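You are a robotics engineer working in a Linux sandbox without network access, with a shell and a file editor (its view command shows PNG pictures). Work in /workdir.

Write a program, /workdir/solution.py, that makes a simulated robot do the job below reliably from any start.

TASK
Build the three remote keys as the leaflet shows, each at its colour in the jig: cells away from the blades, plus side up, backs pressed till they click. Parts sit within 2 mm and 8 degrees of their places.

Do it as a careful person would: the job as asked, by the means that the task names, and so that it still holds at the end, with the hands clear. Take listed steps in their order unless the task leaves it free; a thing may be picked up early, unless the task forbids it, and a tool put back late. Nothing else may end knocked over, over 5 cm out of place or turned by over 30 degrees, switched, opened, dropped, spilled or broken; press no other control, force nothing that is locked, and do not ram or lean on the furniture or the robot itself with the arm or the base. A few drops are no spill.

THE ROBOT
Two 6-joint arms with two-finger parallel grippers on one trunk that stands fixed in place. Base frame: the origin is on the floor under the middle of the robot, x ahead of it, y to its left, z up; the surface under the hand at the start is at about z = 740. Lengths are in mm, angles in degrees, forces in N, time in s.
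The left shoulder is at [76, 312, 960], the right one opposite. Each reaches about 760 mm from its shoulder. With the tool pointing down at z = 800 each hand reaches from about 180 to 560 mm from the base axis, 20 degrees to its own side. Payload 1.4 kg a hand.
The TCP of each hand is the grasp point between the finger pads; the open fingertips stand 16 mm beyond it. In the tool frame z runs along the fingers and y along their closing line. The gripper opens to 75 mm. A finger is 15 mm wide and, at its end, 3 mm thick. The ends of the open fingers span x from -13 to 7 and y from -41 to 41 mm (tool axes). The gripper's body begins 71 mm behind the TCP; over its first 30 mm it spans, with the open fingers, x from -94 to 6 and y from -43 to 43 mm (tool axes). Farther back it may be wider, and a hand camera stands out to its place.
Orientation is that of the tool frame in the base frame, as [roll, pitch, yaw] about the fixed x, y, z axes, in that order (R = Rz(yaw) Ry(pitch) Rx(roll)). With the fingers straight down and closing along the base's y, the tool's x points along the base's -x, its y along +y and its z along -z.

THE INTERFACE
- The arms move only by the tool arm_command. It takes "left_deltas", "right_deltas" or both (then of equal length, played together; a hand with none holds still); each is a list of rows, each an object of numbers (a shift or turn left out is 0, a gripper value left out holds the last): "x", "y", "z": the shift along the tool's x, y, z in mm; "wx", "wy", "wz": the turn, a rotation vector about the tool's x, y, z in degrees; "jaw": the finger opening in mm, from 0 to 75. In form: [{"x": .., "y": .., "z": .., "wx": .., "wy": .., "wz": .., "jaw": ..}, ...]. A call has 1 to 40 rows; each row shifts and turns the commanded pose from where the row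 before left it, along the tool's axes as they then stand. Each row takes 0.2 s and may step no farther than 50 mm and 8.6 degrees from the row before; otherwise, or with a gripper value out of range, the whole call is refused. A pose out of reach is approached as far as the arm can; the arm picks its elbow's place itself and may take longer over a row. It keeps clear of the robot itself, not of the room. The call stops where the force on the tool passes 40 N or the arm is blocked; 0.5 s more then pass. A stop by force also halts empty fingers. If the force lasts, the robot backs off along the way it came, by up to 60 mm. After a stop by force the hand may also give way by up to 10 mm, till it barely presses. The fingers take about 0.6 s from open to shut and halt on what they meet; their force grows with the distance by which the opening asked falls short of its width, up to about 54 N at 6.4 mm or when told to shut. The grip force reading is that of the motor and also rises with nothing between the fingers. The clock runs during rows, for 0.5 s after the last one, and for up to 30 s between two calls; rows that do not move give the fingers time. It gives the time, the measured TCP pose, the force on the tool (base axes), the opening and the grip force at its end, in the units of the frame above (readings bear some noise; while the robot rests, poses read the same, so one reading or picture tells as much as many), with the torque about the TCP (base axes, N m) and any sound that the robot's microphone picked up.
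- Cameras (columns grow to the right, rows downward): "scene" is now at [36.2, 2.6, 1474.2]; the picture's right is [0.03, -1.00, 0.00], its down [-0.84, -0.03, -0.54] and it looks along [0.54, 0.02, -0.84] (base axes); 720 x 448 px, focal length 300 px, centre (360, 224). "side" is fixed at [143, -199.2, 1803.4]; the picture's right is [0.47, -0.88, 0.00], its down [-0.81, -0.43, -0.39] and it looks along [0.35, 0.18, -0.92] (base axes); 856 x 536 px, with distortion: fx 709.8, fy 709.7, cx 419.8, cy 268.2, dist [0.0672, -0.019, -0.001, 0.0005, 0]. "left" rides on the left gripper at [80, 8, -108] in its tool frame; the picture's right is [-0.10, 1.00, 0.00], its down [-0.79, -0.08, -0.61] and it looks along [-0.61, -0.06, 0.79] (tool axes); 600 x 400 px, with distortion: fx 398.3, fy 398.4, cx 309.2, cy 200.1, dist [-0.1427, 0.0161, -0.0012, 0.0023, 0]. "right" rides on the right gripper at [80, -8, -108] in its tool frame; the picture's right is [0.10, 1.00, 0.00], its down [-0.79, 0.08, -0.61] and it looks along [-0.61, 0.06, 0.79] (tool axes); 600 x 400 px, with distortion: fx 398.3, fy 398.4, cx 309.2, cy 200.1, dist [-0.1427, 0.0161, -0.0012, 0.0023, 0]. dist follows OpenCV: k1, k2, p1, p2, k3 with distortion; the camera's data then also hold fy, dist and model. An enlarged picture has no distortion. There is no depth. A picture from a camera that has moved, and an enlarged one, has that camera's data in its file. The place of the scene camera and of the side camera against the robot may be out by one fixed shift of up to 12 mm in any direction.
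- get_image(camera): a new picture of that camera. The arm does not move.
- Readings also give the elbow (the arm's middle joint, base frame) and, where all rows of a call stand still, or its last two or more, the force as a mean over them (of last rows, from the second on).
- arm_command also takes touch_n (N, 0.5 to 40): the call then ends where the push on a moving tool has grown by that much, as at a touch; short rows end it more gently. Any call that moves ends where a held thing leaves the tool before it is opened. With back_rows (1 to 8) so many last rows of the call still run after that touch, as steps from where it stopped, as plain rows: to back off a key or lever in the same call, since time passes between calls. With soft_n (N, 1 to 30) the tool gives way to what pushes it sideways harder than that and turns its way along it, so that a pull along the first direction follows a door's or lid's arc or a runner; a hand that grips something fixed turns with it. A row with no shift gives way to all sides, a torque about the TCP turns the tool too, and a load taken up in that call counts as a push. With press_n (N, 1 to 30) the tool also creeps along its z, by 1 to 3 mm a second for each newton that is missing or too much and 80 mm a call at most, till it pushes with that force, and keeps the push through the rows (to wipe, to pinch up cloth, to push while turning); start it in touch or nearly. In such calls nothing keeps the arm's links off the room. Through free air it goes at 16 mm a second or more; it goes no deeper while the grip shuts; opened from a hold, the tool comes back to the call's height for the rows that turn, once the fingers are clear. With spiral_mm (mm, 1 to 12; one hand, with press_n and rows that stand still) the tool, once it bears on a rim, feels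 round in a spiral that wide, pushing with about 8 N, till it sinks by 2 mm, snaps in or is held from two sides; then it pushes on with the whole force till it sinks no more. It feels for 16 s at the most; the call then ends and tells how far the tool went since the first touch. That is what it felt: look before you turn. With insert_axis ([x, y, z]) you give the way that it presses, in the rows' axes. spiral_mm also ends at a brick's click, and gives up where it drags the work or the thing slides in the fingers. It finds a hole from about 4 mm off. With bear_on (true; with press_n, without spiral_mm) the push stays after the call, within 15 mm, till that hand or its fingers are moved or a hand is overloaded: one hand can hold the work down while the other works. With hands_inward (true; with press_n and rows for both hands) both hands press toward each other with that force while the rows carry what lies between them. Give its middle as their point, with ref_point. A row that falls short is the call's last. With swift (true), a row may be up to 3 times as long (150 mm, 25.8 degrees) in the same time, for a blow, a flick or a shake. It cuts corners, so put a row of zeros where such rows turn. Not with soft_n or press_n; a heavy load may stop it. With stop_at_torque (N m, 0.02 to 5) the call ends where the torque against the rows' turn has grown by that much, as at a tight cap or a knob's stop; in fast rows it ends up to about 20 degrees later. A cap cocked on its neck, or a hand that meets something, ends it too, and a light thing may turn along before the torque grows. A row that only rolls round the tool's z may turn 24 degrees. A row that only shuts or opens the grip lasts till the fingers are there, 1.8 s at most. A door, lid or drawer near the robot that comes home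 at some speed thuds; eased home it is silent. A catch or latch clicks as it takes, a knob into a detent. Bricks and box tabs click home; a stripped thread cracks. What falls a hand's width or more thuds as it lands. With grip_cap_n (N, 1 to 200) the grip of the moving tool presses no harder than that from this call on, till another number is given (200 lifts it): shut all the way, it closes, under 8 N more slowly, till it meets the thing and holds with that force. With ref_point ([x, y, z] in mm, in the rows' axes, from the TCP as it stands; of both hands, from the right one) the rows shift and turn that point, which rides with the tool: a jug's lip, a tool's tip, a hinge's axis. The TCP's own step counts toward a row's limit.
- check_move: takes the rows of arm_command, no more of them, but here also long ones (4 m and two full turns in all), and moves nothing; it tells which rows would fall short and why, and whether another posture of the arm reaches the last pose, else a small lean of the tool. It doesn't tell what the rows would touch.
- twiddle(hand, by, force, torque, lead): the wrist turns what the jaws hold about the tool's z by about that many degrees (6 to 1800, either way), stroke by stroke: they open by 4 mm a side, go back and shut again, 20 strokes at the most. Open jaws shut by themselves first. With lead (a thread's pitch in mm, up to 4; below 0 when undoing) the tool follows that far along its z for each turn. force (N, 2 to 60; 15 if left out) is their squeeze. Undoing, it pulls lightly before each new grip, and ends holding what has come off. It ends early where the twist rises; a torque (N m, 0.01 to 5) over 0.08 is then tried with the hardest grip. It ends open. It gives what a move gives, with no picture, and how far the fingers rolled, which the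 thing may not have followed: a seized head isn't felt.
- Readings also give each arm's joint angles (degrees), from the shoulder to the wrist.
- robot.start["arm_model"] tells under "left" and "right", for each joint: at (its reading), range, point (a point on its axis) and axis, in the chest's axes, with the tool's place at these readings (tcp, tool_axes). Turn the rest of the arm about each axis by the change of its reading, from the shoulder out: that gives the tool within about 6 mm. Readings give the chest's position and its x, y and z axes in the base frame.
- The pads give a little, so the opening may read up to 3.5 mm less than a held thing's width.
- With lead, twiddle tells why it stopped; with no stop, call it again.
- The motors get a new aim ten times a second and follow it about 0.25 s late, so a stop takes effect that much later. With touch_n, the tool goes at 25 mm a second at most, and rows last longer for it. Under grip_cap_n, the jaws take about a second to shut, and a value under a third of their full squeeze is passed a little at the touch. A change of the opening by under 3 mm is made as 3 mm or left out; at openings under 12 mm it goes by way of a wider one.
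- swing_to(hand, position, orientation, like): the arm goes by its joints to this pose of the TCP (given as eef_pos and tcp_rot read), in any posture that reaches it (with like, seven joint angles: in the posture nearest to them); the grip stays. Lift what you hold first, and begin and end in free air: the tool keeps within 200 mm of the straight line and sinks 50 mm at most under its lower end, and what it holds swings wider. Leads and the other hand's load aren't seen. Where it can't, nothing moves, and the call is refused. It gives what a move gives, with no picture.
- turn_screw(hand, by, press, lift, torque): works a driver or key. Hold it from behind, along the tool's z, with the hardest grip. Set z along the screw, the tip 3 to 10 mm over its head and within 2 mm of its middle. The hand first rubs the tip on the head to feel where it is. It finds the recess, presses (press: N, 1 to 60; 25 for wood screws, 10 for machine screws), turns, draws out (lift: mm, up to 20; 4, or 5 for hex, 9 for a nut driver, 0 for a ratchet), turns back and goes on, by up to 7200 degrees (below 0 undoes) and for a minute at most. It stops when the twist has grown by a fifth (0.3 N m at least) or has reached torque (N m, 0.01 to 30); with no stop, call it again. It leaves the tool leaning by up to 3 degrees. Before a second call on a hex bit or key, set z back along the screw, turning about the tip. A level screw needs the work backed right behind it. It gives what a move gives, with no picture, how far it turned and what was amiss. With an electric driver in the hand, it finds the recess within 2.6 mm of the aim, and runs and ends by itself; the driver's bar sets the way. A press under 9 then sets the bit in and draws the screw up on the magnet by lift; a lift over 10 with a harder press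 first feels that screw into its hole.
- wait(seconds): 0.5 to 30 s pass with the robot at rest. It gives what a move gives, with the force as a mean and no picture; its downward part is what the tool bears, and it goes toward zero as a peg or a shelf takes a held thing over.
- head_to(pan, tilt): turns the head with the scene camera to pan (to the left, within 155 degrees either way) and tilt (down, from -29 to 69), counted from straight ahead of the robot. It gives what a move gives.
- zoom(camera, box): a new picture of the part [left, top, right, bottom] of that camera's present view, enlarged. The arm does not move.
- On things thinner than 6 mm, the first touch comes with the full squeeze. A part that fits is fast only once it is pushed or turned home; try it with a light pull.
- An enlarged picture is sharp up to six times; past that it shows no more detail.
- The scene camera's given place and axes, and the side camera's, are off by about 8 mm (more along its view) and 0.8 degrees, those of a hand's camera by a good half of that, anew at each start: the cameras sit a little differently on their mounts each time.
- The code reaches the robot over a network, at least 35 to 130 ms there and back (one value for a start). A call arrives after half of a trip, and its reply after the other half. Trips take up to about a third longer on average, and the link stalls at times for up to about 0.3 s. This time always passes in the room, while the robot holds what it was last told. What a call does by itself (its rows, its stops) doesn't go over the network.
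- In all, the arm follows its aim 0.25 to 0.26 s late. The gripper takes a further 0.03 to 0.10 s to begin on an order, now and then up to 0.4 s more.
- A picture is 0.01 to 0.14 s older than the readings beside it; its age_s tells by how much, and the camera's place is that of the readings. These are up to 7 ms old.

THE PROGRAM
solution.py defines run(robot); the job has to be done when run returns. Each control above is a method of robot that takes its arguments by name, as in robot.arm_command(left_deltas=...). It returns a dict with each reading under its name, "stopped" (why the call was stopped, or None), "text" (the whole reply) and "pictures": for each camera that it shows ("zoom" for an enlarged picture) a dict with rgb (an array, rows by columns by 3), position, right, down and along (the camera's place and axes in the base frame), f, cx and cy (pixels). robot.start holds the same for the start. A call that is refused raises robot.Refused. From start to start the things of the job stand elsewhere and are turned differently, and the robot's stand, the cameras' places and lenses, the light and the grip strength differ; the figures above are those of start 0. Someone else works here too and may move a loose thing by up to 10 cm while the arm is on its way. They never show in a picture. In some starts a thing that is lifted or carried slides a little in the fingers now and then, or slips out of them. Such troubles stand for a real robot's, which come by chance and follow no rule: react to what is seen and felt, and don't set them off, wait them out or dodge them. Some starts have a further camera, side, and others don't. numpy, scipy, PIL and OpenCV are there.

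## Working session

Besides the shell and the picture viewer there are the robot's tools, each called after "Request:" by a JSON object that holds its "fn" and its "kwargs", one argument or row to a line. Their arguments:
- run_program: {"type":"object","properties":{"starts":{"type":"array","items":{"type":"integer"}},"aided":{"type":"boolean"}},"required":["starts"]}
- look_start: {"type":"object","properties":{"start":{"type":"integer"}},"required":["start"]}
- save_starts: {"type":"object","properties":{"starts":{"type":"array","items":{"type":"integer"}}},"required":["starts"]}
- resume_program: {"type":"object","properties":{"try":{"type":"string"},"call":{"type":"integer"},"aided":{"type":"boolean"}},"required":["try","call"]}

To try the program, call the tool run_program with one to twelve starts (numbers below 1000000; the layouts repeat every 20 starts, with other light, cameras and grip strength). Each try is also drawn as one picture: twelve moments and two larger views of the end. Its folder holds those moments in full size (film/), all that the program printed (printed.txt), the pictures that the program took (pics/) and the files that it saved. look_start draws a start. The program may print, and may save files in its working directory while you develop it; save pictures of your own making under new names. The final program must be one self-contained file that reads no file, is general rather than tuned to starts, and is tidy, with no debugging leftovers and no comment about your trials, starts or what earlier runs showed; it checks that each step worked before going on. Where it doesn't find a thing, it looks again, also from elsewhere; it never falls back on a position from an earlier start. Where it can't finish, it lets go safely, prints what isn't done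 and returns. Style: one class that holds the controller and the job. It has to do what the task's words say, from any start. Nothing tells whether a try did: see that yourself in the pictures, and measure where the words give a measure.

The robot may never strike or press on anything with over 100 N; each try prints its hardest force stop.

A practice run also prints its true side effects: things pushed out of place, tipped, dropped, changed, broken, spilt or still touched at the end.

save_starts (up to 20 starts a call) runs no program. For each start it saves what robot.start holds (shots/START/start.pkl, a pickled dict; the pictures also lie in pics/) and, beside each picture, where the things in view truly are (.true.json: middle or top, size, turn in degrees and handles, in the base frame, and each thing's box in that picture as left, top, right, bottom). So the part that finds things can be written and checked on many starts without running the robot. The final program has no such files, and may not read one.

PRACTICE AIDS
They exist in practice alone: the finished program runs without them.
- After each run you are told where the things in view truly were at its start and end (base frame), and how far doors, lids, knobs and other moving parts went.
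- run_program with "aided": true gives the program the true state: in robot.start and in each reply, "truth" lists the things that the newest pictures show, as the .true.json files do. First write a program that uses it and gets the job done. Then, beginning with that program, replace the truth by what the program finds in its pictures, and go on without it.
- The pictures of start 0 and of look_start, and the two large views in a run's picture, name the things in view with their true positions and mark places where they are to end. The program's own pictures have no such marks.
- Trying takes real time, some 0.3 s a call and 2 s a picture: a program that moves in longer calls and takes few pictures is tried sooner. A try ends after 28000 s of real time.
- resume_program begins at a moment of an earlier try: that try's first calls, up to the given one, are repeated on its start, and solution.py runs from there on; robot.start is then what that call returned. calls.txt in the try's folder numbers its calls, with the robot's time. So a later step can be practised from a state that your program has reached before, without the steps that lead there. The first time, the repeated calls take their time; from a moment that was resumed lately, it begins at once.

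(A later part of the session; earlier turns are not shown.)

View /workdir/view/a.png

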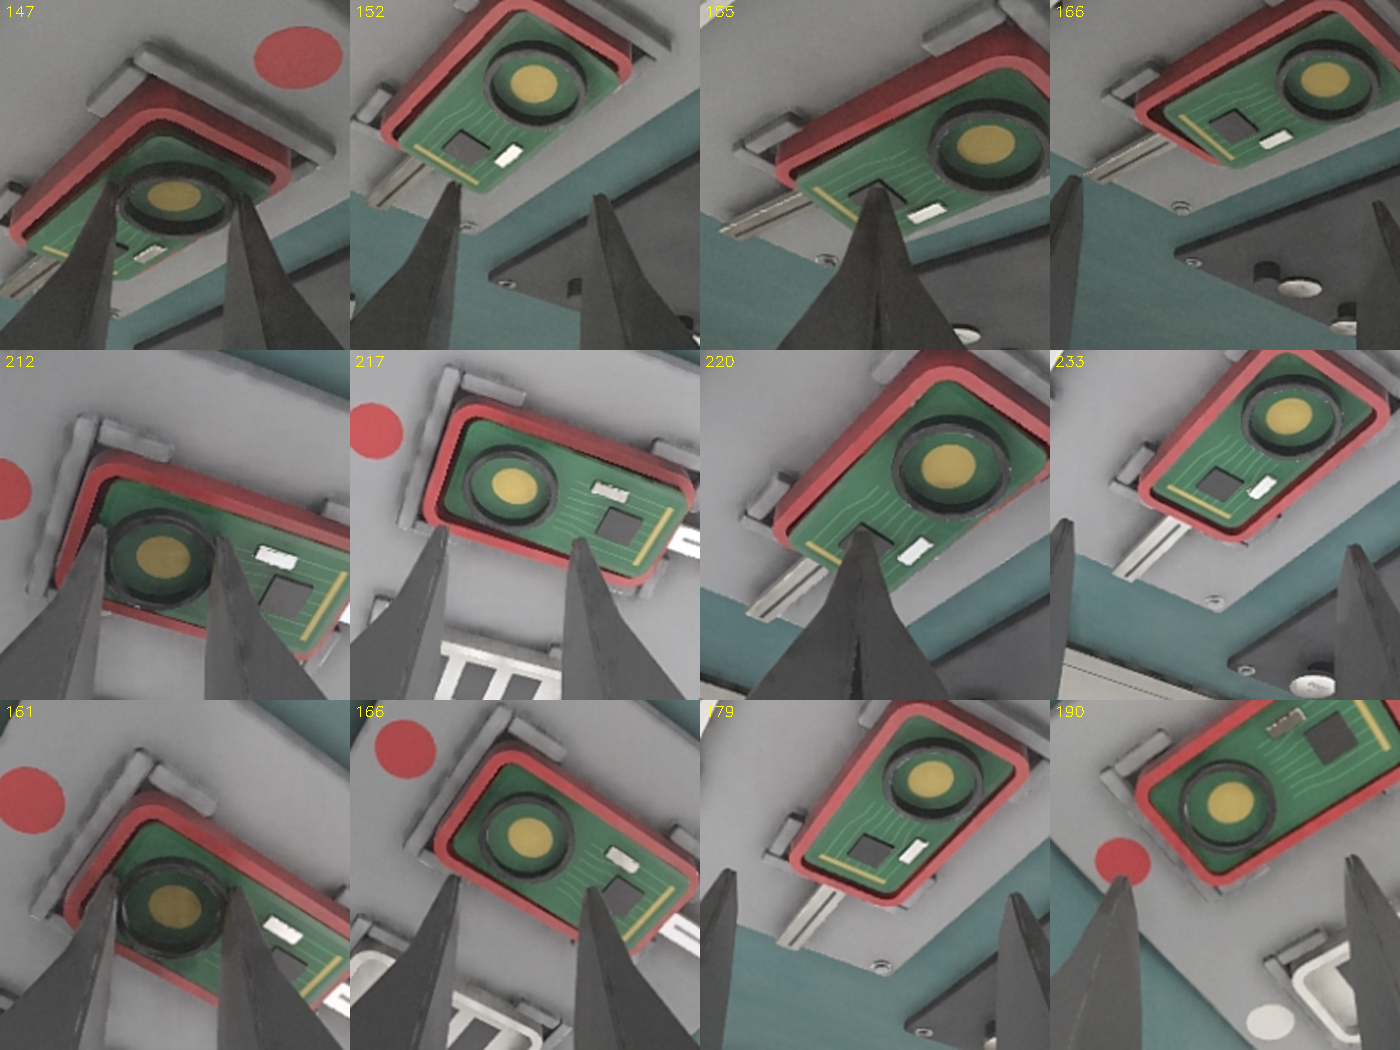

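```bash
cd /workdir && ls src dev && wc -l src/* && cat src/a_geometry.py src/b_models.py
```

```text
dev:
base.py
bl.py
calib1.pkl
calib1.py
calib2.py
calib_core.py
dbg.py
e1.py
e2.py
e3.py
e4.py
e5.py
e6.py
e7.py
e8.py
ed.py
kin.py
kin0.py
lg
lib.py
m1.py
m2.py
mk.py
ov.py
ov2.py
rl.py
sheet.py
sm
t.py
t1.py
t2.py
t3.py
t4.py
t5.py
util.py
x.py
x1.py

src:
a_geometry.py
b_models.py
c_vision.py
d_see.py
e_arm.py
f_move.py
g_plan.py
h_job.py
   98 src/a_geometry.py
  159 src/b_models.py
  227 src/c_vision.py
  291 src/d_see.py
  152 src/e_arm.py
  143 src/f_move.py
   61 src/g_plan.py
  291 src/h_job.py
 1422 total
"""Builds three remote keys in their jig: shells, boards, cells, then backs pressed till they click.

Everything is located by fitting edge models of the parts to the pictures. The head camera gives the
layout; the hand cameras give the exact places, the hold on a part, and the error of the arm's own
readings. Units are mm, degrees and N; poses are 4x4 matrices.
"""
from types import SimpleNamespace

import cv2
import numpy as np
from numpy.linalg import inv, norm
from scipy.spatial import ConvexHull
from scipy.spatial.transform import Rotation

# ---------------------------------------------------------------- poses and the arm

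MIRROR = {"right": 1, "left": -1}
JOINT_RANGE = np.array([[-148, 173], [-88, 118], [2, 175], [-88, 88], [2, 178], [-118, 118]])


def frame(x=0.0, y=0.0, z=0.0, roll=0.0, pitch=0.0, yaw=0.0):
    angles = np.radians([roll, pitch, yaw])
    (cr, cp, cy), (sr, sp, sy) = np.cos(angles), np.sin(angles)
    return np.array([[cy * cp, cy * sp * sr - sy * cr, cy * sp * cr + sy * sr, x],
                     [sy * cp, sy * sp * sr + cy * cr, sy * sp * cr - cy * sr, y],
                     [-sp, cp * sr, cp * cr, z],
                     [0, 0, 0, 1]])


def twist(vector):
    """Pose (or poses) from a shift and a rotation vector."""
    vector = np.asarray(vector, float)
    pose = np.tile(np.eye(4), vector.shape[:-1] + (1, 1))
    pose[..., :3, :3] = Rotation.from_rotvec(vector[..., 3:], degrees=True).as_matrix()
    pose[..., :3, 3] = vector[..., :3]
    return pose


def offset(a, b):
    """Shift and rotation vector that lead from pose a to pose b, in the axes of a."""
    step = inv(a) @ b
    return np.r_[step[:3, 3], Rotation.from_matrix(step[:3, :3]).as_rotvec(degrees=True)]


def apply(pose, points):
    return points @ np.swapaxes(pose[..., :3, :3], -1, -2) + pose[..., None, :3, 3]


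def heading(pose):
    return np.degrees(np.arctan2(pose[1, 0] - pose[0, 1], pose[0, 0] + pose[1, 1]))


def slope(pose):
    return np.degrees(np.arccos(np.clip(pose[2, 2], -1, 1)))


def forward(hand, q):
    """Pose of the TCP at the six joint angles q."""
    m = MIRROR[hand]
    return (frame(60, -300 * m, 960, yaw=m * q[0]) @ frame(20, pitch=q[1]) @ frame(z=264, pitch=q[2])
            @ frame(-60, 0, 245, pitch=q[3]) @ frame(z=74, roll=m * q[4])
            @ frame(roll=-90 * m, pitch=q[5]) @ frame(44, 0, 166.3))


def inverse(hand, pose):
    """Joint angles for a pose of the TCP, or None where it is out of reach."""
    m = MIRROR[hand]
    wrist = (pose @ [-44, 0, -166.3, 1])[:3] - [60, -300 * m, 960]
    swing = np.degrees(np.arctan2(wrist[1], wrist[0]))
    local = frame(yaw=-swing) @ pose
    pitch = np.degrees(np.arctan2(local[0, 2], local[2, 2])) % 360
    side = np.degrees(np.arccos(np.clip(m * local[1, 2], -1, 1)))
    rest = frame(roll=m * side, pitch=pitch).T @ local @ frame(roll=90 * m)
    out = norm(wrist[:2]) - 20 - 74 * np.sin(np.radians(pitch))
    up = wrist[2] - 74 * np.cos(np.radians(pitch))
    upper, lower = 264, np.hypot(60, 245)
    cosine = (out ** 2 + up ** 2 - upper ** 2 - lower ** 2) / (2 * upper * lower)
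    if abs(cosine) > 0.997:
        return None
    bend = np.arccos(cosine)
    shoulder = np.degrees(np.arctan2(out, up) - np.arctan2(lower * np.sin(bend), upper + lower * cosine))
    elbow = np.degrees(bend + np.arctan2(60, 245))
    q = np.array([m * swing, shoulder, elbow, pitch - shoulder - elbow, side,
                  np.degrees(np.arctan2(rest[0, 2], rest[0, 0]))])
    return q if np.all((q > JOINT_RANGE[:, 0] + 2) & (q < JOINT_RANGE[:, 1] - 2)) else None


def jacobian(hand, q):
    """Shift and turn of the tool, in its own axes, for one degree of each joint."""
    pose = forward(hand, q)
    return np.array([offset(pose, forward(hand, q + 0.01 * e)) / 0.01 for e in np.eye(6)]).T


def pointing_down(x, y, z, yaw=0.0, tilt=0.0):
    """A tool pose; with a tilt the fingers lean forward, about their closing line."""
    return frame(x, y, z, pitch=180 - tilt, yaw=yaw)


# ---------------------------------------------------------------- shapes
# A part's frame lies in the middle of its underside, with x toward the blade. A shape is a set of
# edge samples (point, tangent, colour step, visibility rule), a set of convex solids, its size (length,
# width, corner radius, height) and some spots on its face that show its colour.

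TABLE, TRAY_TOP, JIG_TOP, POST_TOP = 740.0, 746.0, 752.0, 755.0
NEST_PITCH, DOT_X, HOLDER_X, CELL_POST_X, POST_ROWS = 75.0, -52.0, -15.0, 65.8, (-64, 0, 64)
SHELL_FLOOR, SHELL_RIM, BOARD_TOP, HOLDER_RIM, CELL_TOP, BACK_LIP, BACK_TOP = 3.0, 8.0, 3.4, 7.0, 3.2, 1.8, 9.0
LEFT_POSTS = ((-54, 53.4, 21.4, 0), (CELL_POST_X, 11.7, 11.7, 5.85))  # x, length, width, corner radius
RIGHT_POSTS = ((-45, 46, 14, 0), (45, 53.4, 21.4, 0))
COLOURS = ("red", "white", "blue")
TINT = {"red": (1, -0.5, -0.5), "blue": (-0.7, -0.3, 1), "white": (1, 1, 1), "green": (-0.4, 1, -0.6),
        "gold": (0.9, 0.3, -0.6), "black": (-0.3, -1, -0.3), "holder": (0.6, -1, 0.4),
        "jig": (1, -0.2, -0.2), "tray": (0.3, -1, -1)}
ALWAYS, FAR_SIDE, NEAR_SIDE = 0, -1, 1


def edge(point, tangent, tint, rule=ALWAYS, either=False):
    """One sample. Its tint grows toward the left of the tangent, or either way."""
    return np.r_[point, tangent / norm(tangent), TINT[tint] / norm(TINT[tint]), rule, either]


def outline(length, width, radius, z, tint, at=(0, 0), rule=ALWAYS, hole=False, either=False, step=3.5):
    """Samples round a level rectangle with rounded corners."""
    samples = []
    for k, (a, b) in enumerate(((length, width), (width, length)) * 2):
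        side = frame(*at, z, yaw=90 * k)
        straight, bends = int((b - 2 * radius) / step), int(np.ceil(1.57 * radius / step))
        spots = [frame(a / 2, (b - 2 * radius) * ((i + 0.5) / straight - 0.5)) for i in range(straight)]
        spots += [frame(a / 2 - radius, b / 2 - radius, yaw=90 * (i + 0.5) / bends) @ frame(radius)
                  for i in range(bends)]
        for spot in spots:
            spot = side @ spot
            samples.append(edge(spot[:3, 3], spot[:3, 1] * (-1 if hole else 1), tint, rule, either))
    return samples


def circle(radius, z, tint, **options):
    return outline(2 * radius, 2 * radius, radius, z, tint, **{"step": 2.5, **options})


def prism(length, width, radius, bottom, top, at=(0, 0), yaw=0.0):
    """The ten bounding planes of an upright block with rounded corners."""
    angle = np.radians(np.arange(0, 360, 45))
    c, s = np.cos(angle), np.sin(angle)
    reach = (length / 2 - radius) * abs(c) + (width / 2 - radius) * abs(s) + radius
    planes = np.r_[np.c_[c, s, 0 * c, -reach], [[0, 0, 1, -top], [0, 0, -1, bottom]]]
    return planes @ inv(frame(*at, yaw=yaw))


def shape(edges, solids, size=None, face=()):
    return SimpleNamespace(edges=np.array(edges), solids=np.array(solids), size=size, face=[spot[:3] for spot in face])


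def plate(length, width, thickness, tint, x=0.0):
    edges = outline(length, width, 0, -0.5, tint, (x, 0), FAR_SIDE, step=9)
    for a in (1, -1):
        for b in (1, -1):
            edges += circle(3.5, 1.1, "white", at=(x + a * (length / 2 - 6.4), b * (width / 2 - 6.4)), step=3)
    return edges, [prism(length, width, 0, -thickness, -0.5, (x, 0))]


def jig_shape(colours):
    edges, solids = plate(141, 235, JIG_TOP - TABLE, "jig", 7)
    for y, colour in zip((NEST_PITCH, 0, -NEST_PITCH), colours):
        edges += circle(8, 0, colour or "white", at=(DOT_X, y), either=not colour)
        bars = [(15.4, 3.8, a * 26.3, b * 22.1) for a in (1, -1) for b in (1, -1)]
        bars += [(3.8, 15.2, 37.1, 16.3), (3.8, 15.2, 37.1, -16.3), (3.8, 47.9, -37.1, 0)]
        for length, width, a, b in bars:
            edges += outline(length, width, 0, 3.1, "white", (a, y + b), step=5)
            solids.append(prism(length, width, 0, 0, 3.1, (a, y + b)))
    return shape(edges, solids)


def tray_shape(posts):
    edges, solids = plate(189, 189, TRAY_TOP - TABLE, "tray")
    solids += [prism(length, width, radius, 0, POST_TOP - TRAY_TOP, (x, y))
               for x, length, width, radius in posts for y in POST_ROWS]
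    return shape(edges, solids)


def shell_shape(colour):
    edges = (outline(68.2, 38.2, 7.4, SHELL_RIM, colour, rule=FAR_SIDE)
             + outline(68.2, 38.2, 7.4, 0.9, colour, rule=NEAR_SIDE)
             + outline(68.2, 38.2, 7.4, SHELL_RIM, "white", rule=NEAR_SIDE)
             + outline(61.9, 31.9, 4.3, SHELL_RIM, "white", hole=True)
             + outline(38.3, 8.2, 0, 5.2, "white", (54.9, 0), either=True, step=9))
    for x in (-16, 0, 16):
        edges += outline(10.5, 18.5, 0, SHELL_FLOOR, colour, (x, 0), hole=True, step=5)
    solids = [prism(68, 38, 7.4, 0.9, SHELL_FLOOR - 0.2), prism(40, 8, 0, 3, 5.2, (54, 0))]
    for sign in (1, -1):
        solids += [prism(58, 3, 0, 1, SHELL_RIM, (0, 17.5 * sign)), prism(3, 28, 0, 1, SHELL_RIM, (32.5 * sign, 0))]
    return shape(edges, solids, (68, 38, 7.4, SHELL_RIM), outline(65, 35, 6, SHELL_RIM, colour))


def board_shape():
    at = (HOLDER_X, 0)
    edges = (outline(60.6, 30.6, 4.4, BOARD_TOP, "green", rule=FAR_SIDE, step=4.5)
             + outline(60.6, 30.6, 4.4, 2.2, "green", rule=NEAR_SIDE, step=4.5)
             + outline(12, 10.9, 5.45, BOARD_TOP, "gold", (-14, 0), step=2)
             + outline(9, 3.2, 0, 4.7, "white", (9.2, 9.5), step=1.5)
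             + outline(1.8, 21.7, 0, BOARD_TOP, "gold", (26, 0), step=1.8)
             + outline(10, 10, 0, 4.6, "holder", (16, 0), FAR_SIDE)
             + outline(10, 10, 0, BOARD_TOP, "holder", (16, 0), NEAR_SIDE))
    for radius, hole in ((12.4, False), (10.5, True)):
        edges += circle(radius, HOLDER_RIM, "holder", at=at, rule=FAR_SIDE, hole=hole, step=7)
        edges += circle(radius, BOARD_TOP, "holder", at=at, rule=NEAR_SIDE, hole=hole, step=7)
    solids = [prism(60.6, 30.6, 4.4, 2.2, BOARD_TOP)]
    for yaw in range(0, 360, 45):
        solids.append(prism(1.9, 8, 0, 2.2, HOLDER_RIM, (frame(*at, yaw=yaw) @ frame(11.4))[:2, 3], yaw))
    return shape(edges, solids, (60.6, 30.6, 4.4, HOLDER_RIM), outline(21, 26, 0, BOARD_TOP, "green", (13, 0)))


def cell_shape(dim=False):
    """A cell mirrors its surroundings: it is bright, but between the fingers it may be dim."""
    edges = circle(10, CELL_TOP, "white", step=1.6, either=dim)
    if dim:
        edges += circle(10, 0.2, "white", rule=NEAR_SIDE, either=True)
    face = circle(7, CELL_TOP, "white") + circle(3.5, CELL_TOP, "white")
    return shape(edges, [prism(19, 19, 9.5, 0, CELL_TOP)], (20, 20, 10, CELL_TOP), face)


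def back_shape(colour):
    edges = (outline(68.2, 38.15, 7.4, BACK_TOP - 1, colour, rule=FAR_SIDE)
             + outline(68.2, 38.15, 7.4, BACK_LIP, colour, rule=NEAR_SIDE)
             + outline(68.2, 38.15, 7.4, BACK_TOP - 1, "white", rule=NEAR_SIDE))
    face = outline(50, 20, 0, BACK_TOP, colour)
    return shape(edges, [prism(68, 38, 7.4, BACK_LIP, BACK_TOP - 1)], (68, 38, 7.4, BACK_TOP), face)


def hull(corners):
    """The bounding planes of some points, repeated to a common number."""
    return np.resize(np.unique(ConvexHull(corners).equations.round(6), axis=0), (10, 4))


FINGER_OUTLINE = np.array([[-30.3, 0.87, -12], [-17.35, 0, 2], [-5.2, 0.05, 16], [5.2, 0.1, 16],
                           [5.8, 2.7, 16.2], [5.9, 7.53, -11.4], [6.3, 19.25, -40]])
FINGER_SECTIONS = ((16, -5.2, 2.7), (-11.4, -30, 7.6), (-66, -72, 31))  # z, rear x, thickness


def gripper_shape(opening):
    """Both fingers and the gripper's body, in the tool's frame."""
    edges, solids = [], [prism(104, 150, 0, -101, -61, (-42, 0))]
    for sign in (1, -1):
        for piece in (FINGER_SECTIONS[:2], FINGER_SECTIONS[1:]):
            solids.append(hull([(x, sign * (opening / 2 + y), z) for z, rear, thickness in piece
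                                for x in (5.8, rear) for y in (0, thickness)]))
        line = (FINGER_OUTLINE + [0, opening / 2, 0]) * [1, sign, 1]
        for a, b in zip(line, line[1:]):
            edges += [edge(a + t * (b - a), (a - b) * sign, "black") for t in np.linspace(0.2, 0.8, 5)]
    return shape(edges, solids)


def depth_inside(thing, points):
    """How deep each point lies in the thing's solids; below 0 it is outside by about that much."""
    local = np.c_[apply(inv(thing.pose), points), np.ones(len(points))]
    return -(thing.shape.solids @ local.T).max(1).min(0)
```

```bash
cd /workdir && cat src/c_vision.py
```

```text
# ---------------------------------------------------------------- fitting shapes to pictures

def camera_pose(picture):
    u, _, v = np.linalg.svd(np.array([picture["right"], picture["down"], picture["along"]]).T)
    pose = frame(*picture["position"])
    pose[:3, :3] = u @ v
    return pose


def make_view(picture, camera, gains):
    image = cv2.GaussianBlur(np.asarray(picture["rgb"], np.float32), (0, 0), 0.7) * np.float32(gains)
    return SimpleNamespace(image=image, camera=camera, gradients={}, dist=picture.get("dist"),
                           focal=np.float32([picture["f"], picture.get("fy", picture["f"])]),
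                           centre=np.float32([picture["cx"], picture["cy"]]) - 0.5,
                           size=np.array(image.shape[1::-1]))


def project(view, points):
    """Pixels of points that are given in the camera's frame."""
    flat = np.clip(points[..., :2] / np.maximum(points[..., 2:], 1), -1.3, 1.3)
    if view.dist is not None:
        k1, k2, p1, p2, k3 = view.dist
        x, y = flat[..., 0], flat[..., 1]
        r = x * x + y * y
        radial = 1 + r * (k1 + r * (k2 + r * k3))
        flat = np.stack([x * radial + 2 * p1 * x * y + p2 * (r + 2 * x * x),
                         y * radial + 2 * p2 * x * y + p1 * (r + 2 * y * y)], -1)
    return flat * view.focal + view.centre


def project_edges(view, pose, edges):
    """Pixels and outward normals of the samples, at a pose (or poses) in the camera's frame."""
    pixels = project(view, apply(pose, edges[:, :3]))
    along = project(view, apply(pose, edges[:, :3] + edges[:, 3:6])) - pixels
    along /= np.sqrt(along[..., :1] ** 2 + along[..., 1:] ** 2) + 1e-6
    return pixels, np.stack([-along[..., 1], along[..., 0]], -1)


def sample(view, pixels):
    pixels = pixels.astype(np.float32)
    return cv2.remap(view.image, pixels[..., 0], pixels[..., 1], cv2.INTER_LINEAR, borderMode=cv2.BORDER_REPLICATE)


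def facing(edges, eye):
    """Which samples their rule lets be seen from the eye (or eyes), given in the shape's frame."""
    ray = eye[..., None, :] - edges[:, :3]
    cosine = (ray[..., 0] * edges[:, 4] - ray[..., 1] * edges[:, 3]) / norm(ray, axis=-1)
    return (edges[:, 9] == ALWAYS) | (edges[:, 9] * cosine > 0)


def openness(view, pose):
    """Cosine of the angle between a pose's z and the line to the camera."""
    ray = view.camera[:3, 3] - pose[..., :3, 3]
    return (ray * pose[..., :3, 2]).sum(-1) / norm(ray, axis=-1)


def hides(thing, eye, points, margin):
    """Which points the thing, grown by the margin, hides from the eye."""
    back = inv(thing.pose)
    a = (thing.shape.solids @ (back @ np.r_[eye, 1]) - margin)[..., None].astype(np.float32)
    b = (thing.shape.solids @ np.c_[apply(back, points), np.ones(len(points))].T - margin).astype(np.float32)
    t = a / np.where(a == b, np.float32(1e-6), a - b)
    enter, leave = np.where(a >= b, t, 0).max(1), np.where(a < b, t, 1).min(1)
    return (np.maximum(enter, 0) < np.minimum(leave, 1)).any(0)


def seen_edges(view, thing, others):
    """The samples of a thing that should show in the view."""
    eye, edges = view.camera[:3, 3], thing.shape.edges
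    pixels = project(view, apply(inv(view.camera) @ thing.pose, edges[:, :3]))
    edges = edges[facing(edges, (inv(thing.pose) @ view.camera)[:3, 3])
                  & np.all((pixels > 3) & (pixels < view.size - 4), 1)]
    for other in others:
        if len(edges) and other is not thing:
            edges = edges[~hides(other, eye, apply(thing.pose, edges[:, :3]), 0.1)]
    return edges[~hides(thing, eye, apply(thing.pose, edges[:, :3]), -0.7)]


def colours_at(view, pose, points, others):
    """The colours of those points of a thing that are in sight."""
    points = apply(pose, np.array(points, float))
    for other in others:
        points = points[~hides(other, view.camera[:3, 3], points, 0.1)] if len(points) else points
    pixels = project(view, apply(inv(view.camera), points))
    pixels = pixels[np.all((pixels > 0) & (pixels < view.size - 1), 1)]
    return sample(view, pixels[None])[0] if len(pixels) else np.zeros((0, 3))


def has_colour(view, part, others):
    """Whether most of the part's face shows its colour. White is any grey; a steep cell mirrors any colour."""
    red, green, blue = colours_at(view, part.pose, part.shape.face, others).T + 4
    hits = {"red": red > 1.4 * green, "blue": (blue > 1.35 * red) & (blue > 1.15 * green),
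            "green": (green > 1.2 * red) & (green > 1.1 * blue),
            "white": np.max([red, green, blue], 0) < 1.25 * np.min([red, green, blue], 0)}[part.tint]
    return hits.sum() >= 0.55 * len(hits) or (part.kind == "cell" and slope(part.pose) > 25)


def edge_gaps(view, pixels, normals, edges, reach):
    """Way in pixels from each sample to the picture's best edge along its normal, and that edge's step."""
    ways = np.arange(-reach - 1, reach + 1.01, 0.5)
    line = pixels[:, None] + ways[:, None] * normals[:, None]
    along = (normals[:, ::-1] * [1, -1])[:, None]
    colours = np.mean([sample(view, line + k * along) for k in (-1.5, 0, 1.5)], 0)
    changes, ways = colours[:, :-2] - colours[:, 2:], ways[1:-1]
    steps = np.where(edges[:, 10:] > 0, norm(changes, axis=2) - 1, (changes * edges[:, None, 6:9]).sum(2))
    before, peak, after = steps[:, :-2], steps[:, 1:-1], steps[:, 2:]
    merit = np.where((peak >= before) & (peak >= after), np.sqrt(np.maximum(peak - 2, 0)), 0)
    merit *= np.exp(-0.7 * (ways[1:-1] / reach) ** 2)
    best = np.arange(len(pixels)), merit.argmax(1)
    bend = np.minimum(before[best] - 2 * peak[best] + after[best], -1e-6)
    gaps = ways[1:-1][best[1]] + 0.25 * np.clip((before[best] - after[best]) / bend, -1, 1)
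    return gaps, np.where(merit[best] > 0, peak[best], 0)


def agreement(view, thing, others, tolerance=0.8):
    """Share of the thing's samples that lie on an edge of the picture, and how many are in sight."""
    edges = seen_edges(view, thing, others)
    if len(edges) < 10:
        return 0.0, len(edges)
    gaps, steps = edge_gaps(view, *project_edges(view, inv(view.camera) @ thing.pose, edges), edges, 2)
    return float(np.mean(np.minimum(steps / 4, 1) / (1 + (gaps / tolerance) ** 4))), len(edges)


def refine(view, things, spreads, others, anchor=None, camera_spread=None, reaches=(6, 4, 3, 2, 2)):
    """Moves the things, and the camera about the anchor pose, onto the picture's edges.

    A spread is a square root of the covariance that is allowed. Returns the information that the
    picture gave about the anchor.
    """
    anchor = view.camera if anchor is None else anchor
    mount = inv(anchor) @ view.camera
    roots = [np.zeros((6, 6)) if camera_spread is None else camera_spread] + [np.diag(s) for s in spreads]
    starts, state = [thing.pose for thing in things], np.zeros((len(roots), 6))

    def rates(slopes, points, pose):
        local = slopes @ pose[:3, :3]
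        return np.c_[local, np.radians(np.cross(apply(inv(pose), points), local))]

    for turn, reach in enumerate(reaches):
        if turn in (0, 2):
            seen = [seen_edges(view, thing, others) for thing in things]
        rows, gaps, trust = [np.zeros((0, state.size))], [[]], [[]]
        for i, (thing, edges) in enumerate(zip(things, seen), 1):
            if len(edges):
                pose = inv(view.camera) @ thing.pose
                points, (pixels, normals) = apply(pose, edges[:, :3]), project_edges(view, pose, edges)
                slopes = np.stack([((project(view, points + 0.1 * e) - pixels) * normals).sum(1) / 0.1
                                   for e in np.eye(3)], 1)
                block = np.zeros((len(edges), state.size))
                block[:, :6] = -rates(slopes, points, inv(mount)) @ roots[0]
                block[:, 6 * i:6 * i + 6] = rates(slopes, points, pose) @ roots[i]
                gap, step = edge_gaps(view, pixels, normals, edges, reach)
                rows.append(block)
                gaps.append(gap)
                trust.append(np.minimum(step / 10, 1))
        rows, gaps, trust = np.concatenate(rows), np.concatenate(gaps), np.concatenate(trust)
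        change = np.zeros(state.size)
        for scale in (0.6 * reach, 0.35 * reach, 0.2 * reach):
            weighted = rows.T * (trust / (1 + ((gaps - rows @ change) / scale) ** 2))
            normal = weighted @ rows + np.eye(state.size)
            change = np.linalg.solve(normal, weighted @ gaps - state.ravel())
        state += change.reshape(-1, 6)
        view.camera = anchor @ twist(roots[0] @ state[0]) @ mount
        for thing, start, root, value in zip(things, starts, roots[1:], state[1:]):
            thing.pose = start @ twist(root @ value)
    unit = np.linalg.pinv(roots[0])
    return unit.T @ (inv(inv(normal)[:6, :6]) - np.eye(6)) @ unit


def gradient_map(view, level):
    """Colour gradients of the picture, made smaller by the given factor."""
    if level not in view.gradients:
        image = cv2.resize(view.image, None, fx=1 / level, fy=1 / level, interpolation=cv2.INTER_AREA)
        image = cv2.GaussianBlur(image, (0, 0), 1.0)
        pair = np.stack([cv2.Sobel(image, -1, 1, 0), cv2.Sobel(image, -1, 0, 1)], 2) / 8
        view.gradients[level] = np.pad(pair, ((1, 1), (1, 1), (0, 0), (0, 0)))
    return view.gradients[level]


def best_guesses(view, edges, poses, level, count, samples=60):
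    """Indices of the few different poses (in the camera's frame) at which the edges match best."""
    edges = edges[np.unique(np.linspace(0, len(edges) - 1, samples).astype(int))].astype(np.float32)
    gradients, scores = gradient_map(view, level), []
    for batch in np.array_split(poses.astype(np.float32), len(poses) // 1000 + 1):
        pixels, normals = project_edges(view, batch, edges)
        cells = np.clip((pixels + 0.5) / level + 1, 0, np.array(gradients.shape[1::-1]) - 1).astype(int)
        rise = np.einsum("nmdc,mc->nmd", gradients[cells[..., 1], cells[..., 0]], edges[:, 6:9])
        match = -(rise * normals).sum(2) / np.sqrt((rise ** 2).sum(2) + 4)
        match = np.where(edges[:, 10] > 0, abs(match), np.maximum(match, -0.5)) ** 3
        shown = facing(edges, inv(batch)[:, :3, 3])
        scores.append((match * shown).sum(1) / np.maximum(shown.sum(1), 1))
    order = np.argsort(-np.concatenate(scores))[:40 * count]
    pixels, chosen = project(view, apply(poses[order], edges[:, :3])), []
    for i in range(len(order)):
        if len(chosen) < count and all(abs(pixels[i] - pixels[k]).max() > 2 * level for k in chosen):
            chosen.append(i)
    return order[chosen]


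def match(view, thing, others, poses, spread, level, count=5, merit=None):
    """Puts the thing at the best fit that begins at one of the poses, and returns its agreement."""
    results = []
    for i in best_guesses(view, thing.shape.edges, inv(view.camera) @ poses, level, count):
        thing.pose = poses[i]
        refine(view, [thing], [spread], others, reaches=(3 * level, 2 * level, level + 2, 3, 2, 2))
        share = agreement(view, thing, others)[0]
        results.append((share + (merit(thing) if merit else 0), share, thing.pose))
    _, share, thing.pose = max(results, key=lambda result: result[0])
    return share


def blobs(view, tint, size, count, region):
    """Places in a region of the work top where a patch of about that size stands out most by the tint."""
    x, y = np.meshgrid(np.arange(240, 840, 2.0), np.arange(-720, 620, 2.0))
    points = np.stack([x, y, 0 * x + POST_TOP], -1)
    pixels = project(view, apply(inv(view.camera), points))
    inside = (np.all((pixels > 0) & (pixels < view.size - 1), -1) & region(points)).astype(np.float32)
    values = sample(view, pixels) @ np.float32(TINT[tint] / norm(TINT[tint]))

    def mean(width):
        return cv2.GaussianBlur(values * inside, (0, 0), width) / (cv2.GaussianBlur(inside, (0, 0), width) + 1e-6)

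    contrast = (mean(size / 6) - mean(size / 2.5)) * inside
    peaks = (contrast == cv2.dilate(contrast, np.ones((9, 9)))) & (contrast > 2)
    return points[peaks][np.argsort(-contrast[peaks])[:count]]
```

```bash
cd /workdir && cat src/d_see.py
```

```text
# ---------------------------------------------------------------- the controller and the job

FIXED = np.zeros(6)
FLAT = np.array([2, 2, 0.05, 0.05, 0.05, 3])
FREE = np.array([4, 4, 4, 10, 10, 8])
LEANING = np.array([0.7, 0.7, 0.3, 2, 2, 0.01])
SEEN = np.array([2, 2, 0.8, 2, 2, 3])
HELD = np.array([1, 1, 1, 3, 3, 3])
GOOD_MATCH = 0.6
TIP = np.array([0, 0, 16, 1])
BIAS_SIZES = np.r_[0.7, 1, 1, 2, 2, 2,  # zero points of the joints
                   12, 12, 3, 0.3, 0.3, 1,  # the head camera's idea of the room
                   3, 3, 3, 2, 2, 2,  # the wrist
                   1, 1, 1, 0.4, 0.4, 0.4,  # play, which changes as the arm moves
                   1, 1, 1]  # sag of the three pitching joints
JOINT_STIFFNESS = np.array([80, 80, 80, 10, 10, 10])  # N m / rad
JOINT_LAG = np.array([[-0.28, -1.4, -0.3, -0.65, -0.48, -0.38],  # by how much a joint stops short, either way
                      [0.3, 0.75, 0.5, 0.34, 0.5, 0.33]])
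JOINT_STEP = np.array([0.06, 0.5, 0.3, 0.25, 0.4, 0.3])  # the least that a joint slips
JOINT_PLAY = np.array([0.11, 0.03, 0.01, 0.03, 0.06, 0.03])  # half of the backlash
JOINT_FLEX = np.array([0.04, 0.05, 0.03, 0.03, 0.05, 0.01])  # share of the motor's lead by which a link yields
CARRY_HEIGHT = 795.0
ORDER = ("shell", "board", "cell", "back")
SEATS = {  # height at which a part meets the mouth of its seat, how well it is lined up, room for the fingers
    "shell": (3.1, 0.7, 6), "board": (4.5, 0.45, 1.5), "cell": (3.4, 0.27, 3), "back": (1.3, 0.35, 6)}
TOUCHES = {"shell": (0, SHELL_FLOOR), "board": (16, 4.6), "cell": (0, CELL_TOP), "back": (0, BACK_TOP)}  # x, z
GRIPS = {  # where a part is gripped: x, top and depth of the wall, and its width for each turn of the hand
    "shell": (3, SHELL_RIM, 5.0, {0: 38, 180: 38}),
    "board": (HOLDER_X, HOLDER_RIM, 3.1, dict.fromkeys(range(0, 360, 15), 24.8)),
    "cell": (0, CELL_TOP, 3.0, dict.fromkeys(range(0, 360, 10), 20)),
    "back": (0, BACK_TOP - 1, 4.5, {0: 38, 180: 38, 90: 68, 270: 68})}


def above(tool, height=CARRY_HEIGHT):
    """The pose drawn up and back till the fingertips are at that height."""
    way = [0, 0, 0.4] - tool[:3, 2]
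    return frame(*way * max(height - (tool @ TIP)[2], 0) / way[2]) @ tool


def top_of(part):
    return (part.pose @ [0, 0, part.shape.size[3], 1])[:3]


class Trouble(Exception):
    pass


class KeyBuilder:
    def __init__(self, robot):
        self.robot, self.reading = robot, robot.start
        self.rng = np.random.default_rng(0)
        self.head = self.jig = None
        self.fixtures, self.nests, self.phantoms, self.clicks = [], {}, [], 0
        self.built = {colour: {} for colour in COLOURS}
        self.gains = dict.fromkeys(("scene", *MIRROR), 1.0)
        self.parts = [SimpleNamespace(kind=kind, tint=tint, shape=form, pose=None, spread=FREE, last=None)
                      for kind, tint, form in [("shell", c, shell_shape(c)) for c in COLOURS]
                      + [("board", "green", board_shape())] * 3 + [("back", c, back_shape(c)) for c in COLOURS]
                      + [("cell", "white", cell_shape())] * 3]
        self.arms = {hand: self.new_arm(hand) for hand in MIRROR}

    # ------------------------------------------------------------ finding things

    def things(self):
        return self.fixtures + [part for part in self.parts if part.pose is not None]

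    def head_view(self):
        """The whole work top, put together from eight enlarged pictures of the head camera."""
        whole = self.robot.start["pictures"]["scene"]
        height, width = whole["rgb"].shape[:2]
        w, h = np.array([width, height]) * whole["f"] / 1800
        rows = []
        for j in (-1, 0):
            rows.append([])
            for i in (-2, -1, 0, 1):
                left, top = whole["cx"] + i * w, whole["cy"] + j * h
                box = [float(side) for side in (left, top, left + w, top + h)]
                tile = self.robot.zoom(camera="scene", box=box)["pictures"]["zoom"]
                k = 1800 / tile["f"]
                warp = np.array([[k, 0, -i * width - k * tile["cx"]], [0, k, -j * height - k * tile["cy"]]])
                rows[-1].append(cv2.warpAffine(np.float32(tile["rgb"]), warp, (width, height),
                                               borderMode=cv2.BORDER_REPLICATE))
        picture = {"rgb": np.vstack([np.hstack(row) for row in rows]), "f": 1800, "cx": 2 * width, "cy": height}
        return make_view(picture, camera_pose(tile) if self.head is None else self.head, self.gains["scene"])

    def find_fixture(self, view, form, centre, spans):
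        """Searches for a fixture round a pose, within one span of x, y and yaw after the other."""
        best, found = 0.5, None
        for x, y, yaw in spans:
            if best < 0.75:
                fixture, span = SimpleNamespace(shape=form, pose=None, spread=FIXED), np.array([x, y, 0, 0, 0, yaw])
                poses = centre @ twist(self.rng.uniform(-span, span, (180 * x, 6)))
                poses = poses[best_guesses(view, form.edges[:100], inv(view.camera) @ poses, 12, 8)]
                poses = np.resize(poses, (4000, 4, 4)) @ twist(self.rng.normal(size=(4000, 6)) * [5, 5, 0, 0, 0, 2])
                share = match(view, fixture, [], poses, np.array([10, 10, 12, 1, 1, 4]), 5, 4)
                if share > best:
                    best, found = share, fixture
        return found

    def find_fixtures(self, view):
        """Finds the jig and the trays, reads the nests' colours, and trues the head camera up on them."""
        jig = self.find_fixture(view, jig_shape([None] * 3), frame(520, 0, JIG_TOP), [(160, 260, 16)] * 3)
        if jig is None:
            return False
        self.fixtures = [jig] + [self.find_fixture(view, tray_shape(posts), jig.pose @ frame(25, y, TRAY_TOP - JIG_TOP),
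                                                   [(15, 15, 2), (60, 60, 8), (160, 120, 16)])
                                 for posts, y in ((LEFT_POSTS, 245), (RIGHT_POSTS, -245))]
        if None in self.fixtures:
            return False
        corners = np.array([[x, y, 0] for x in (-80, 80) for y in (-80, 80)])
        ground = np.vstack([apply(f.pose, corners + [0, 0, TABLE - z])
                            for f, z in zip(self.fixtures, (JIG_TOP, TRAY_TOP, TRAY_TOP))])
        centre = ground.mean(0)
        rise = np.degrees(np.linalg.lstsq((ground - centre)[:, :2], (ground - centre)[:, 2], rcond=None)[0])
        level = frame(*centre[:2], TABLE, roll=-rise[1], pitch=rise[0]) @ frame(*-centre)
        view.camera = level @ view.camera
        for fixture, z in zip(self.fixtures, (JIG_TOP, TRAY_TOP, TRAY_TOP)):
            fixture.pose = frame(*(level @ fixture.pose)[:2, 3], z, yaw=heading(fixture.pose))
        self.jig = jig
        self.balance("scene", view, [])
        rows = (NEST_PITCH, 0, -NEST_PITCH)
        dots = apply(inv(view.camera) @ self.jig.pose, np.array([[DOT_X, y, 0] for y in rows]))
        blueness = sample(view, project(view, dots)[None])[0] @ [-1, 0, 1]
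        colours = [COLOURS[rank] for rank in np.argsort(np.argsort(blueness))]
        self.jig.shape = jig_shape(colours)
        refine(view, self.fixtures, [FLAT * [1, 1, 0, 0, 0, 1]] * 3, self.fixtures,
               camera_spread=np.diag([5, 5, 5, 0.5, 0.5, 0.1]))
        self.head = view.camera
        self.nests = {colour: self.jig.pose @ frame(y=y) for colour, y in zip(colours, rows)}
        return True

    def balance(self, camera, view, others):
        """Sets a camera's gains so that the jig looks a middle grey."""
        spots = [(x, y, 0) for x in range(-40, 70, 15) for y in range(-100, 101, 20)]
        grey = np.median(colours_at(view, self.jig.pose, spots, others), 0)
        gains = np.clip(130, 0.8 * grey.mean(), 1.4 * grey.mean()) / grey
        view.image, view.gradients = view.image * gains, {}
        self.gains[camera] = self.gains[camera] * gains

    def ground(self, x, y):
        """Height of the table, or of the fixture on it, at a place."""
        for z in (POST_TOP, JIG_TOP, TRAY_TOP):
            if any(depth_inside(fixture, np.array([[x, y, z - 1]]))[0] > 0 for fixture in self.fixtures):
                return z
        return TABLE

    def lay_flat(self, view, part, others, share):
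        """Takes the part as lying flat on the table or a fixture if the picture agrees with that."""
        free, eye = part.pose, view.camera[:3, 3]
        top = (free @ [0, 0, part.shape.size[3], 1])[:3]
        for level in (POST_TOP, JIG_TOP, TRAY_TOP, TABLE):
            z = level - (6 if (part.kind, level) == ("back", POST_TOP) else 0)
            x, y, _ = eye + (top - eye) * (z + part.shape.size[3] - eye[2]) / (top[2] - eye[2])
            spot = np.array([[x, y, level + 2.5]])
            if self.ground(x, y) == level and all(depth_inside(other, spot)[0] < 0 for other in others):
                part.pose = frame(x, y, z, yaw=heading(free))
                refine(view, [part], [FLAT], others, reaches=(3, 2, 2))
                flat_share = agreement(view, part, others)[0]
                if flat_share > share - 0.08:
                    part.spread = FLAT
                    return flat_share
        part.pose, part.spread = free, FREE
        return share

    def guesses(self, view, part, centre, shift, n):
        """Poses in which the part might lie, with its top near the centre."""
        lean = self.rng.uniform(0, 1, n) ** 2 * (65 if part.kind == "cell" else 25)
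        way = self.rng.uniform(0, 2 * np.pi, n)
        tops = centre + self.rng.normal(size=(n, 3)) * [shift, shift, 0]
        turns = np.outer(self.rng.uniform(-180, 180, n), np.eye(6)[5])
        poses = twist(np.c_[tops, lean * np.cos(way), lean * np.sin(way), 0 * way]) @ twist(turns)
        return poses[openness(view, poses) > 0.25] @ frame(z=-part.shape.size[3])

    def lean_on_post(self, view, cell, others, post):
        """Fits a cell that has slid off the post and leans against it."""
        poses = np.array([post @ frame(yaw=yaw) @ frame(5.85 + 9 / np.tan(np.radians(lean)), pitch=lean) @ frame(-10)
                          for yaw in range(0, 360, 6) for lean in range(27, 66, 3)])
        cell.spread = LEANING
        return match(view, cell, others, poses[openness(view, poses) > 0.15], LEANING, 2, 4)

    def find(self, view, part, others, reach=np.inf):
        """Searches the view for the part, first where it was last, and puts it at the best match if that is good."""
        small = part.kind == "cell"
        others = [other for other in others if other is not part]
        rivals = [other for other in others if hasattr(other, "kind")]
        eye, trial = view.camera[:3, 3], SimpleNamespace(**vars(part))

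        def covered(point, things):
            return any(hides(thing, eye, [2 * point - eye], 1)[0] for thing in things)

        def on_jig(points):
            return np.all(abs(apply(inv(self.jig.pose), points) - [7, 0, 0]) < [68, 115, 50], -1)

        spots = [] if part.last is None else [(part.last, None)]
        if small:
            posts = [self.fixtures[1].pose @ frame(CELL_POST_X, y) for y in POST_ROWS]
            spots += [(post[:3, 3], post) for post in posts]
        count = 36 if small else 12 if part.tint == "white" else 6
        for region, share in ((lambda points: ~on_jig(points), 1), (on_jig, 0.5)):
            found = blobs(view, part.tint, 20 if small else 50, int(count * share), region)
            spots += [(spot, None) for spot in found if on_jig(spot[None])[0] or not covered(spot, rivals)]
        spots += [((nest @ [HOLDER_X * small, 0, SHELL_RIM, 1])[:3], None) for nest in self.nests.values()]
        best = 0
        for centre, post in spots:
            if best > 0.85 + 0.05 * small or (part.last is not None and norm(centre - part.last) > reach):
                continue
            if post is None:
                level = int(np.clip(view.focal[0] / norm(centre - eye) * (1 if small else 2), 2, 5))
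                poses = self.guesses(view, part, centre, 2.5 if small else 4, 1500 if small else 5000)
                share = match(view, trial, others, poses, FREE, level, 3, lambda thing: -slope(thing.pose) / 500)
                if part.kind in ("shell", "board") and share > 0.3:
                    share = match(view, trial, others, trial.pose @ [frame(), frame(yaw=180)], FREE, 2)
                share = self.lay_flat(view, trial, others, share) if share > 0.5 else 0
                share -= (0.15 + slope(trial.pose) / 200) * (small and trial.spread is FREE)
            else:
                share = self.lean_on_post(view, trial, others, post) * 0.9
            top = top_of(trial)
            if (share > max(best, GOOD_MATCH - 0.15 * (post is not None)) and TABLE - 10 < top[2] < TABLE + 45
                    and not covered(top, [rival for rival in rivals
                                          if rival.kind == part.kind or top_of(rival)[2] > top[2] - 3 + 6 * small])
                    and sum(kind == part.kind and norm(top - spot) < 5 for kind, spot in self.phantoms) < 2
                    and agreement(view, trial, others)[1] > 0.25 * len(part.shape.edges)
                    and has_colour(view, trial, others)):
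                best, part.pose, part.spread = share, trial.pose, trial.spread
        return best

    def track(self, view, part, close=False):
        """Fits the part where it was last seen, or searches round there. Tells whether it was found.

        Close to the fingers their shadow spoils the picture, and the earlier pose counts for more.
        """
        others = [other for other in view.others if other is not part]
        for shaded in (True, False)[not close:]:
            trial = SimpleNamespace(**vars(part))
            if shaded and part.kind == "cell":
                trial.shape = cell_shape(dim=True)
            refine(view, [trial], [trial.spread / (12 if shaded else 1)], others)
            share = agreement(view, trial, others)[0]
            stayed = norm(offset(part.pose, trial.pose)) < 1.5
            if share > (0.4 if stayed else 0.65) and (shaded or has_colour(view, trial, others)):
                if trial.spread is FREE:
                    self.lay_flat(view, trial, others, share)
                part.pose, part.spread = trial.pose, trial.spread
                break
        else:
            self.lose(part)
            self.find(view, part, others, 30)
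        part.spread = FLAT if part.spread is FLAT else SEEN
        return part.pose is not None

    def lose(self, part):
        """Forgets where a part is; a key that had it must be built anew from there."""
        part.last, part.pose = top_of(part), None
        for key in self.built.values():
            if key.get(part.kind) is part:
                for kind in ORDER[ORDER.index(part.kind):]:
                    key.pop(kind, None)

    def follow(self, view, key):
        """Keeps up with the parts of a key, which shift within their play."""
        shift = np.eye(4)
        for part in key.values():
            others = [other for other in view.others if other is not part]
            old, part.pose = part.pose, shift @ part.pose
            best = max(agreement(view, part, others)[0], 0.55)
            for start in (part.pose, old):
                trial = SimpleNamespace(shape=part.shape, pose=start)
                refine(view, [trial], [FLAT * [0.4, 0.4, 0, 0, 0, 0.4]], others)
                share, count = agreement(view, trial, others)
                if count > 30 and share > best:
                    best, part.pose = share, trial.pose
            shift = part.pose @ inv(old)

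    def survey(self):
        """Checks on all parts with the head camera, both arms being out of its way."""
        for arm in self.arms.values():
            self.park(arm)
        view = self.head_view()
        if self.jig is None and not self.find_fixtures(view):
            raise Trouble("the jig and the trays are not in sight")
        for part in sorted(self.parts, key=lambda part: -ORDER.index(part.kind)):
            if part.pose is not None:
                trial, others = SimpleNamespace(**vars(part)), [thing for thing in self.things() if thing is not part]
                refine(view, [trial], [FLAT], others)
                share, count = agreement(view, trial, others)
                if count > 0.25 * len(part.shape.edges) and (share < 0.4 or not has_colour(view, trial, others)):
                    self.lose(part)
        for part in self.parts:
            if part.pose is None:
                self.find(view, part, self.things())
```

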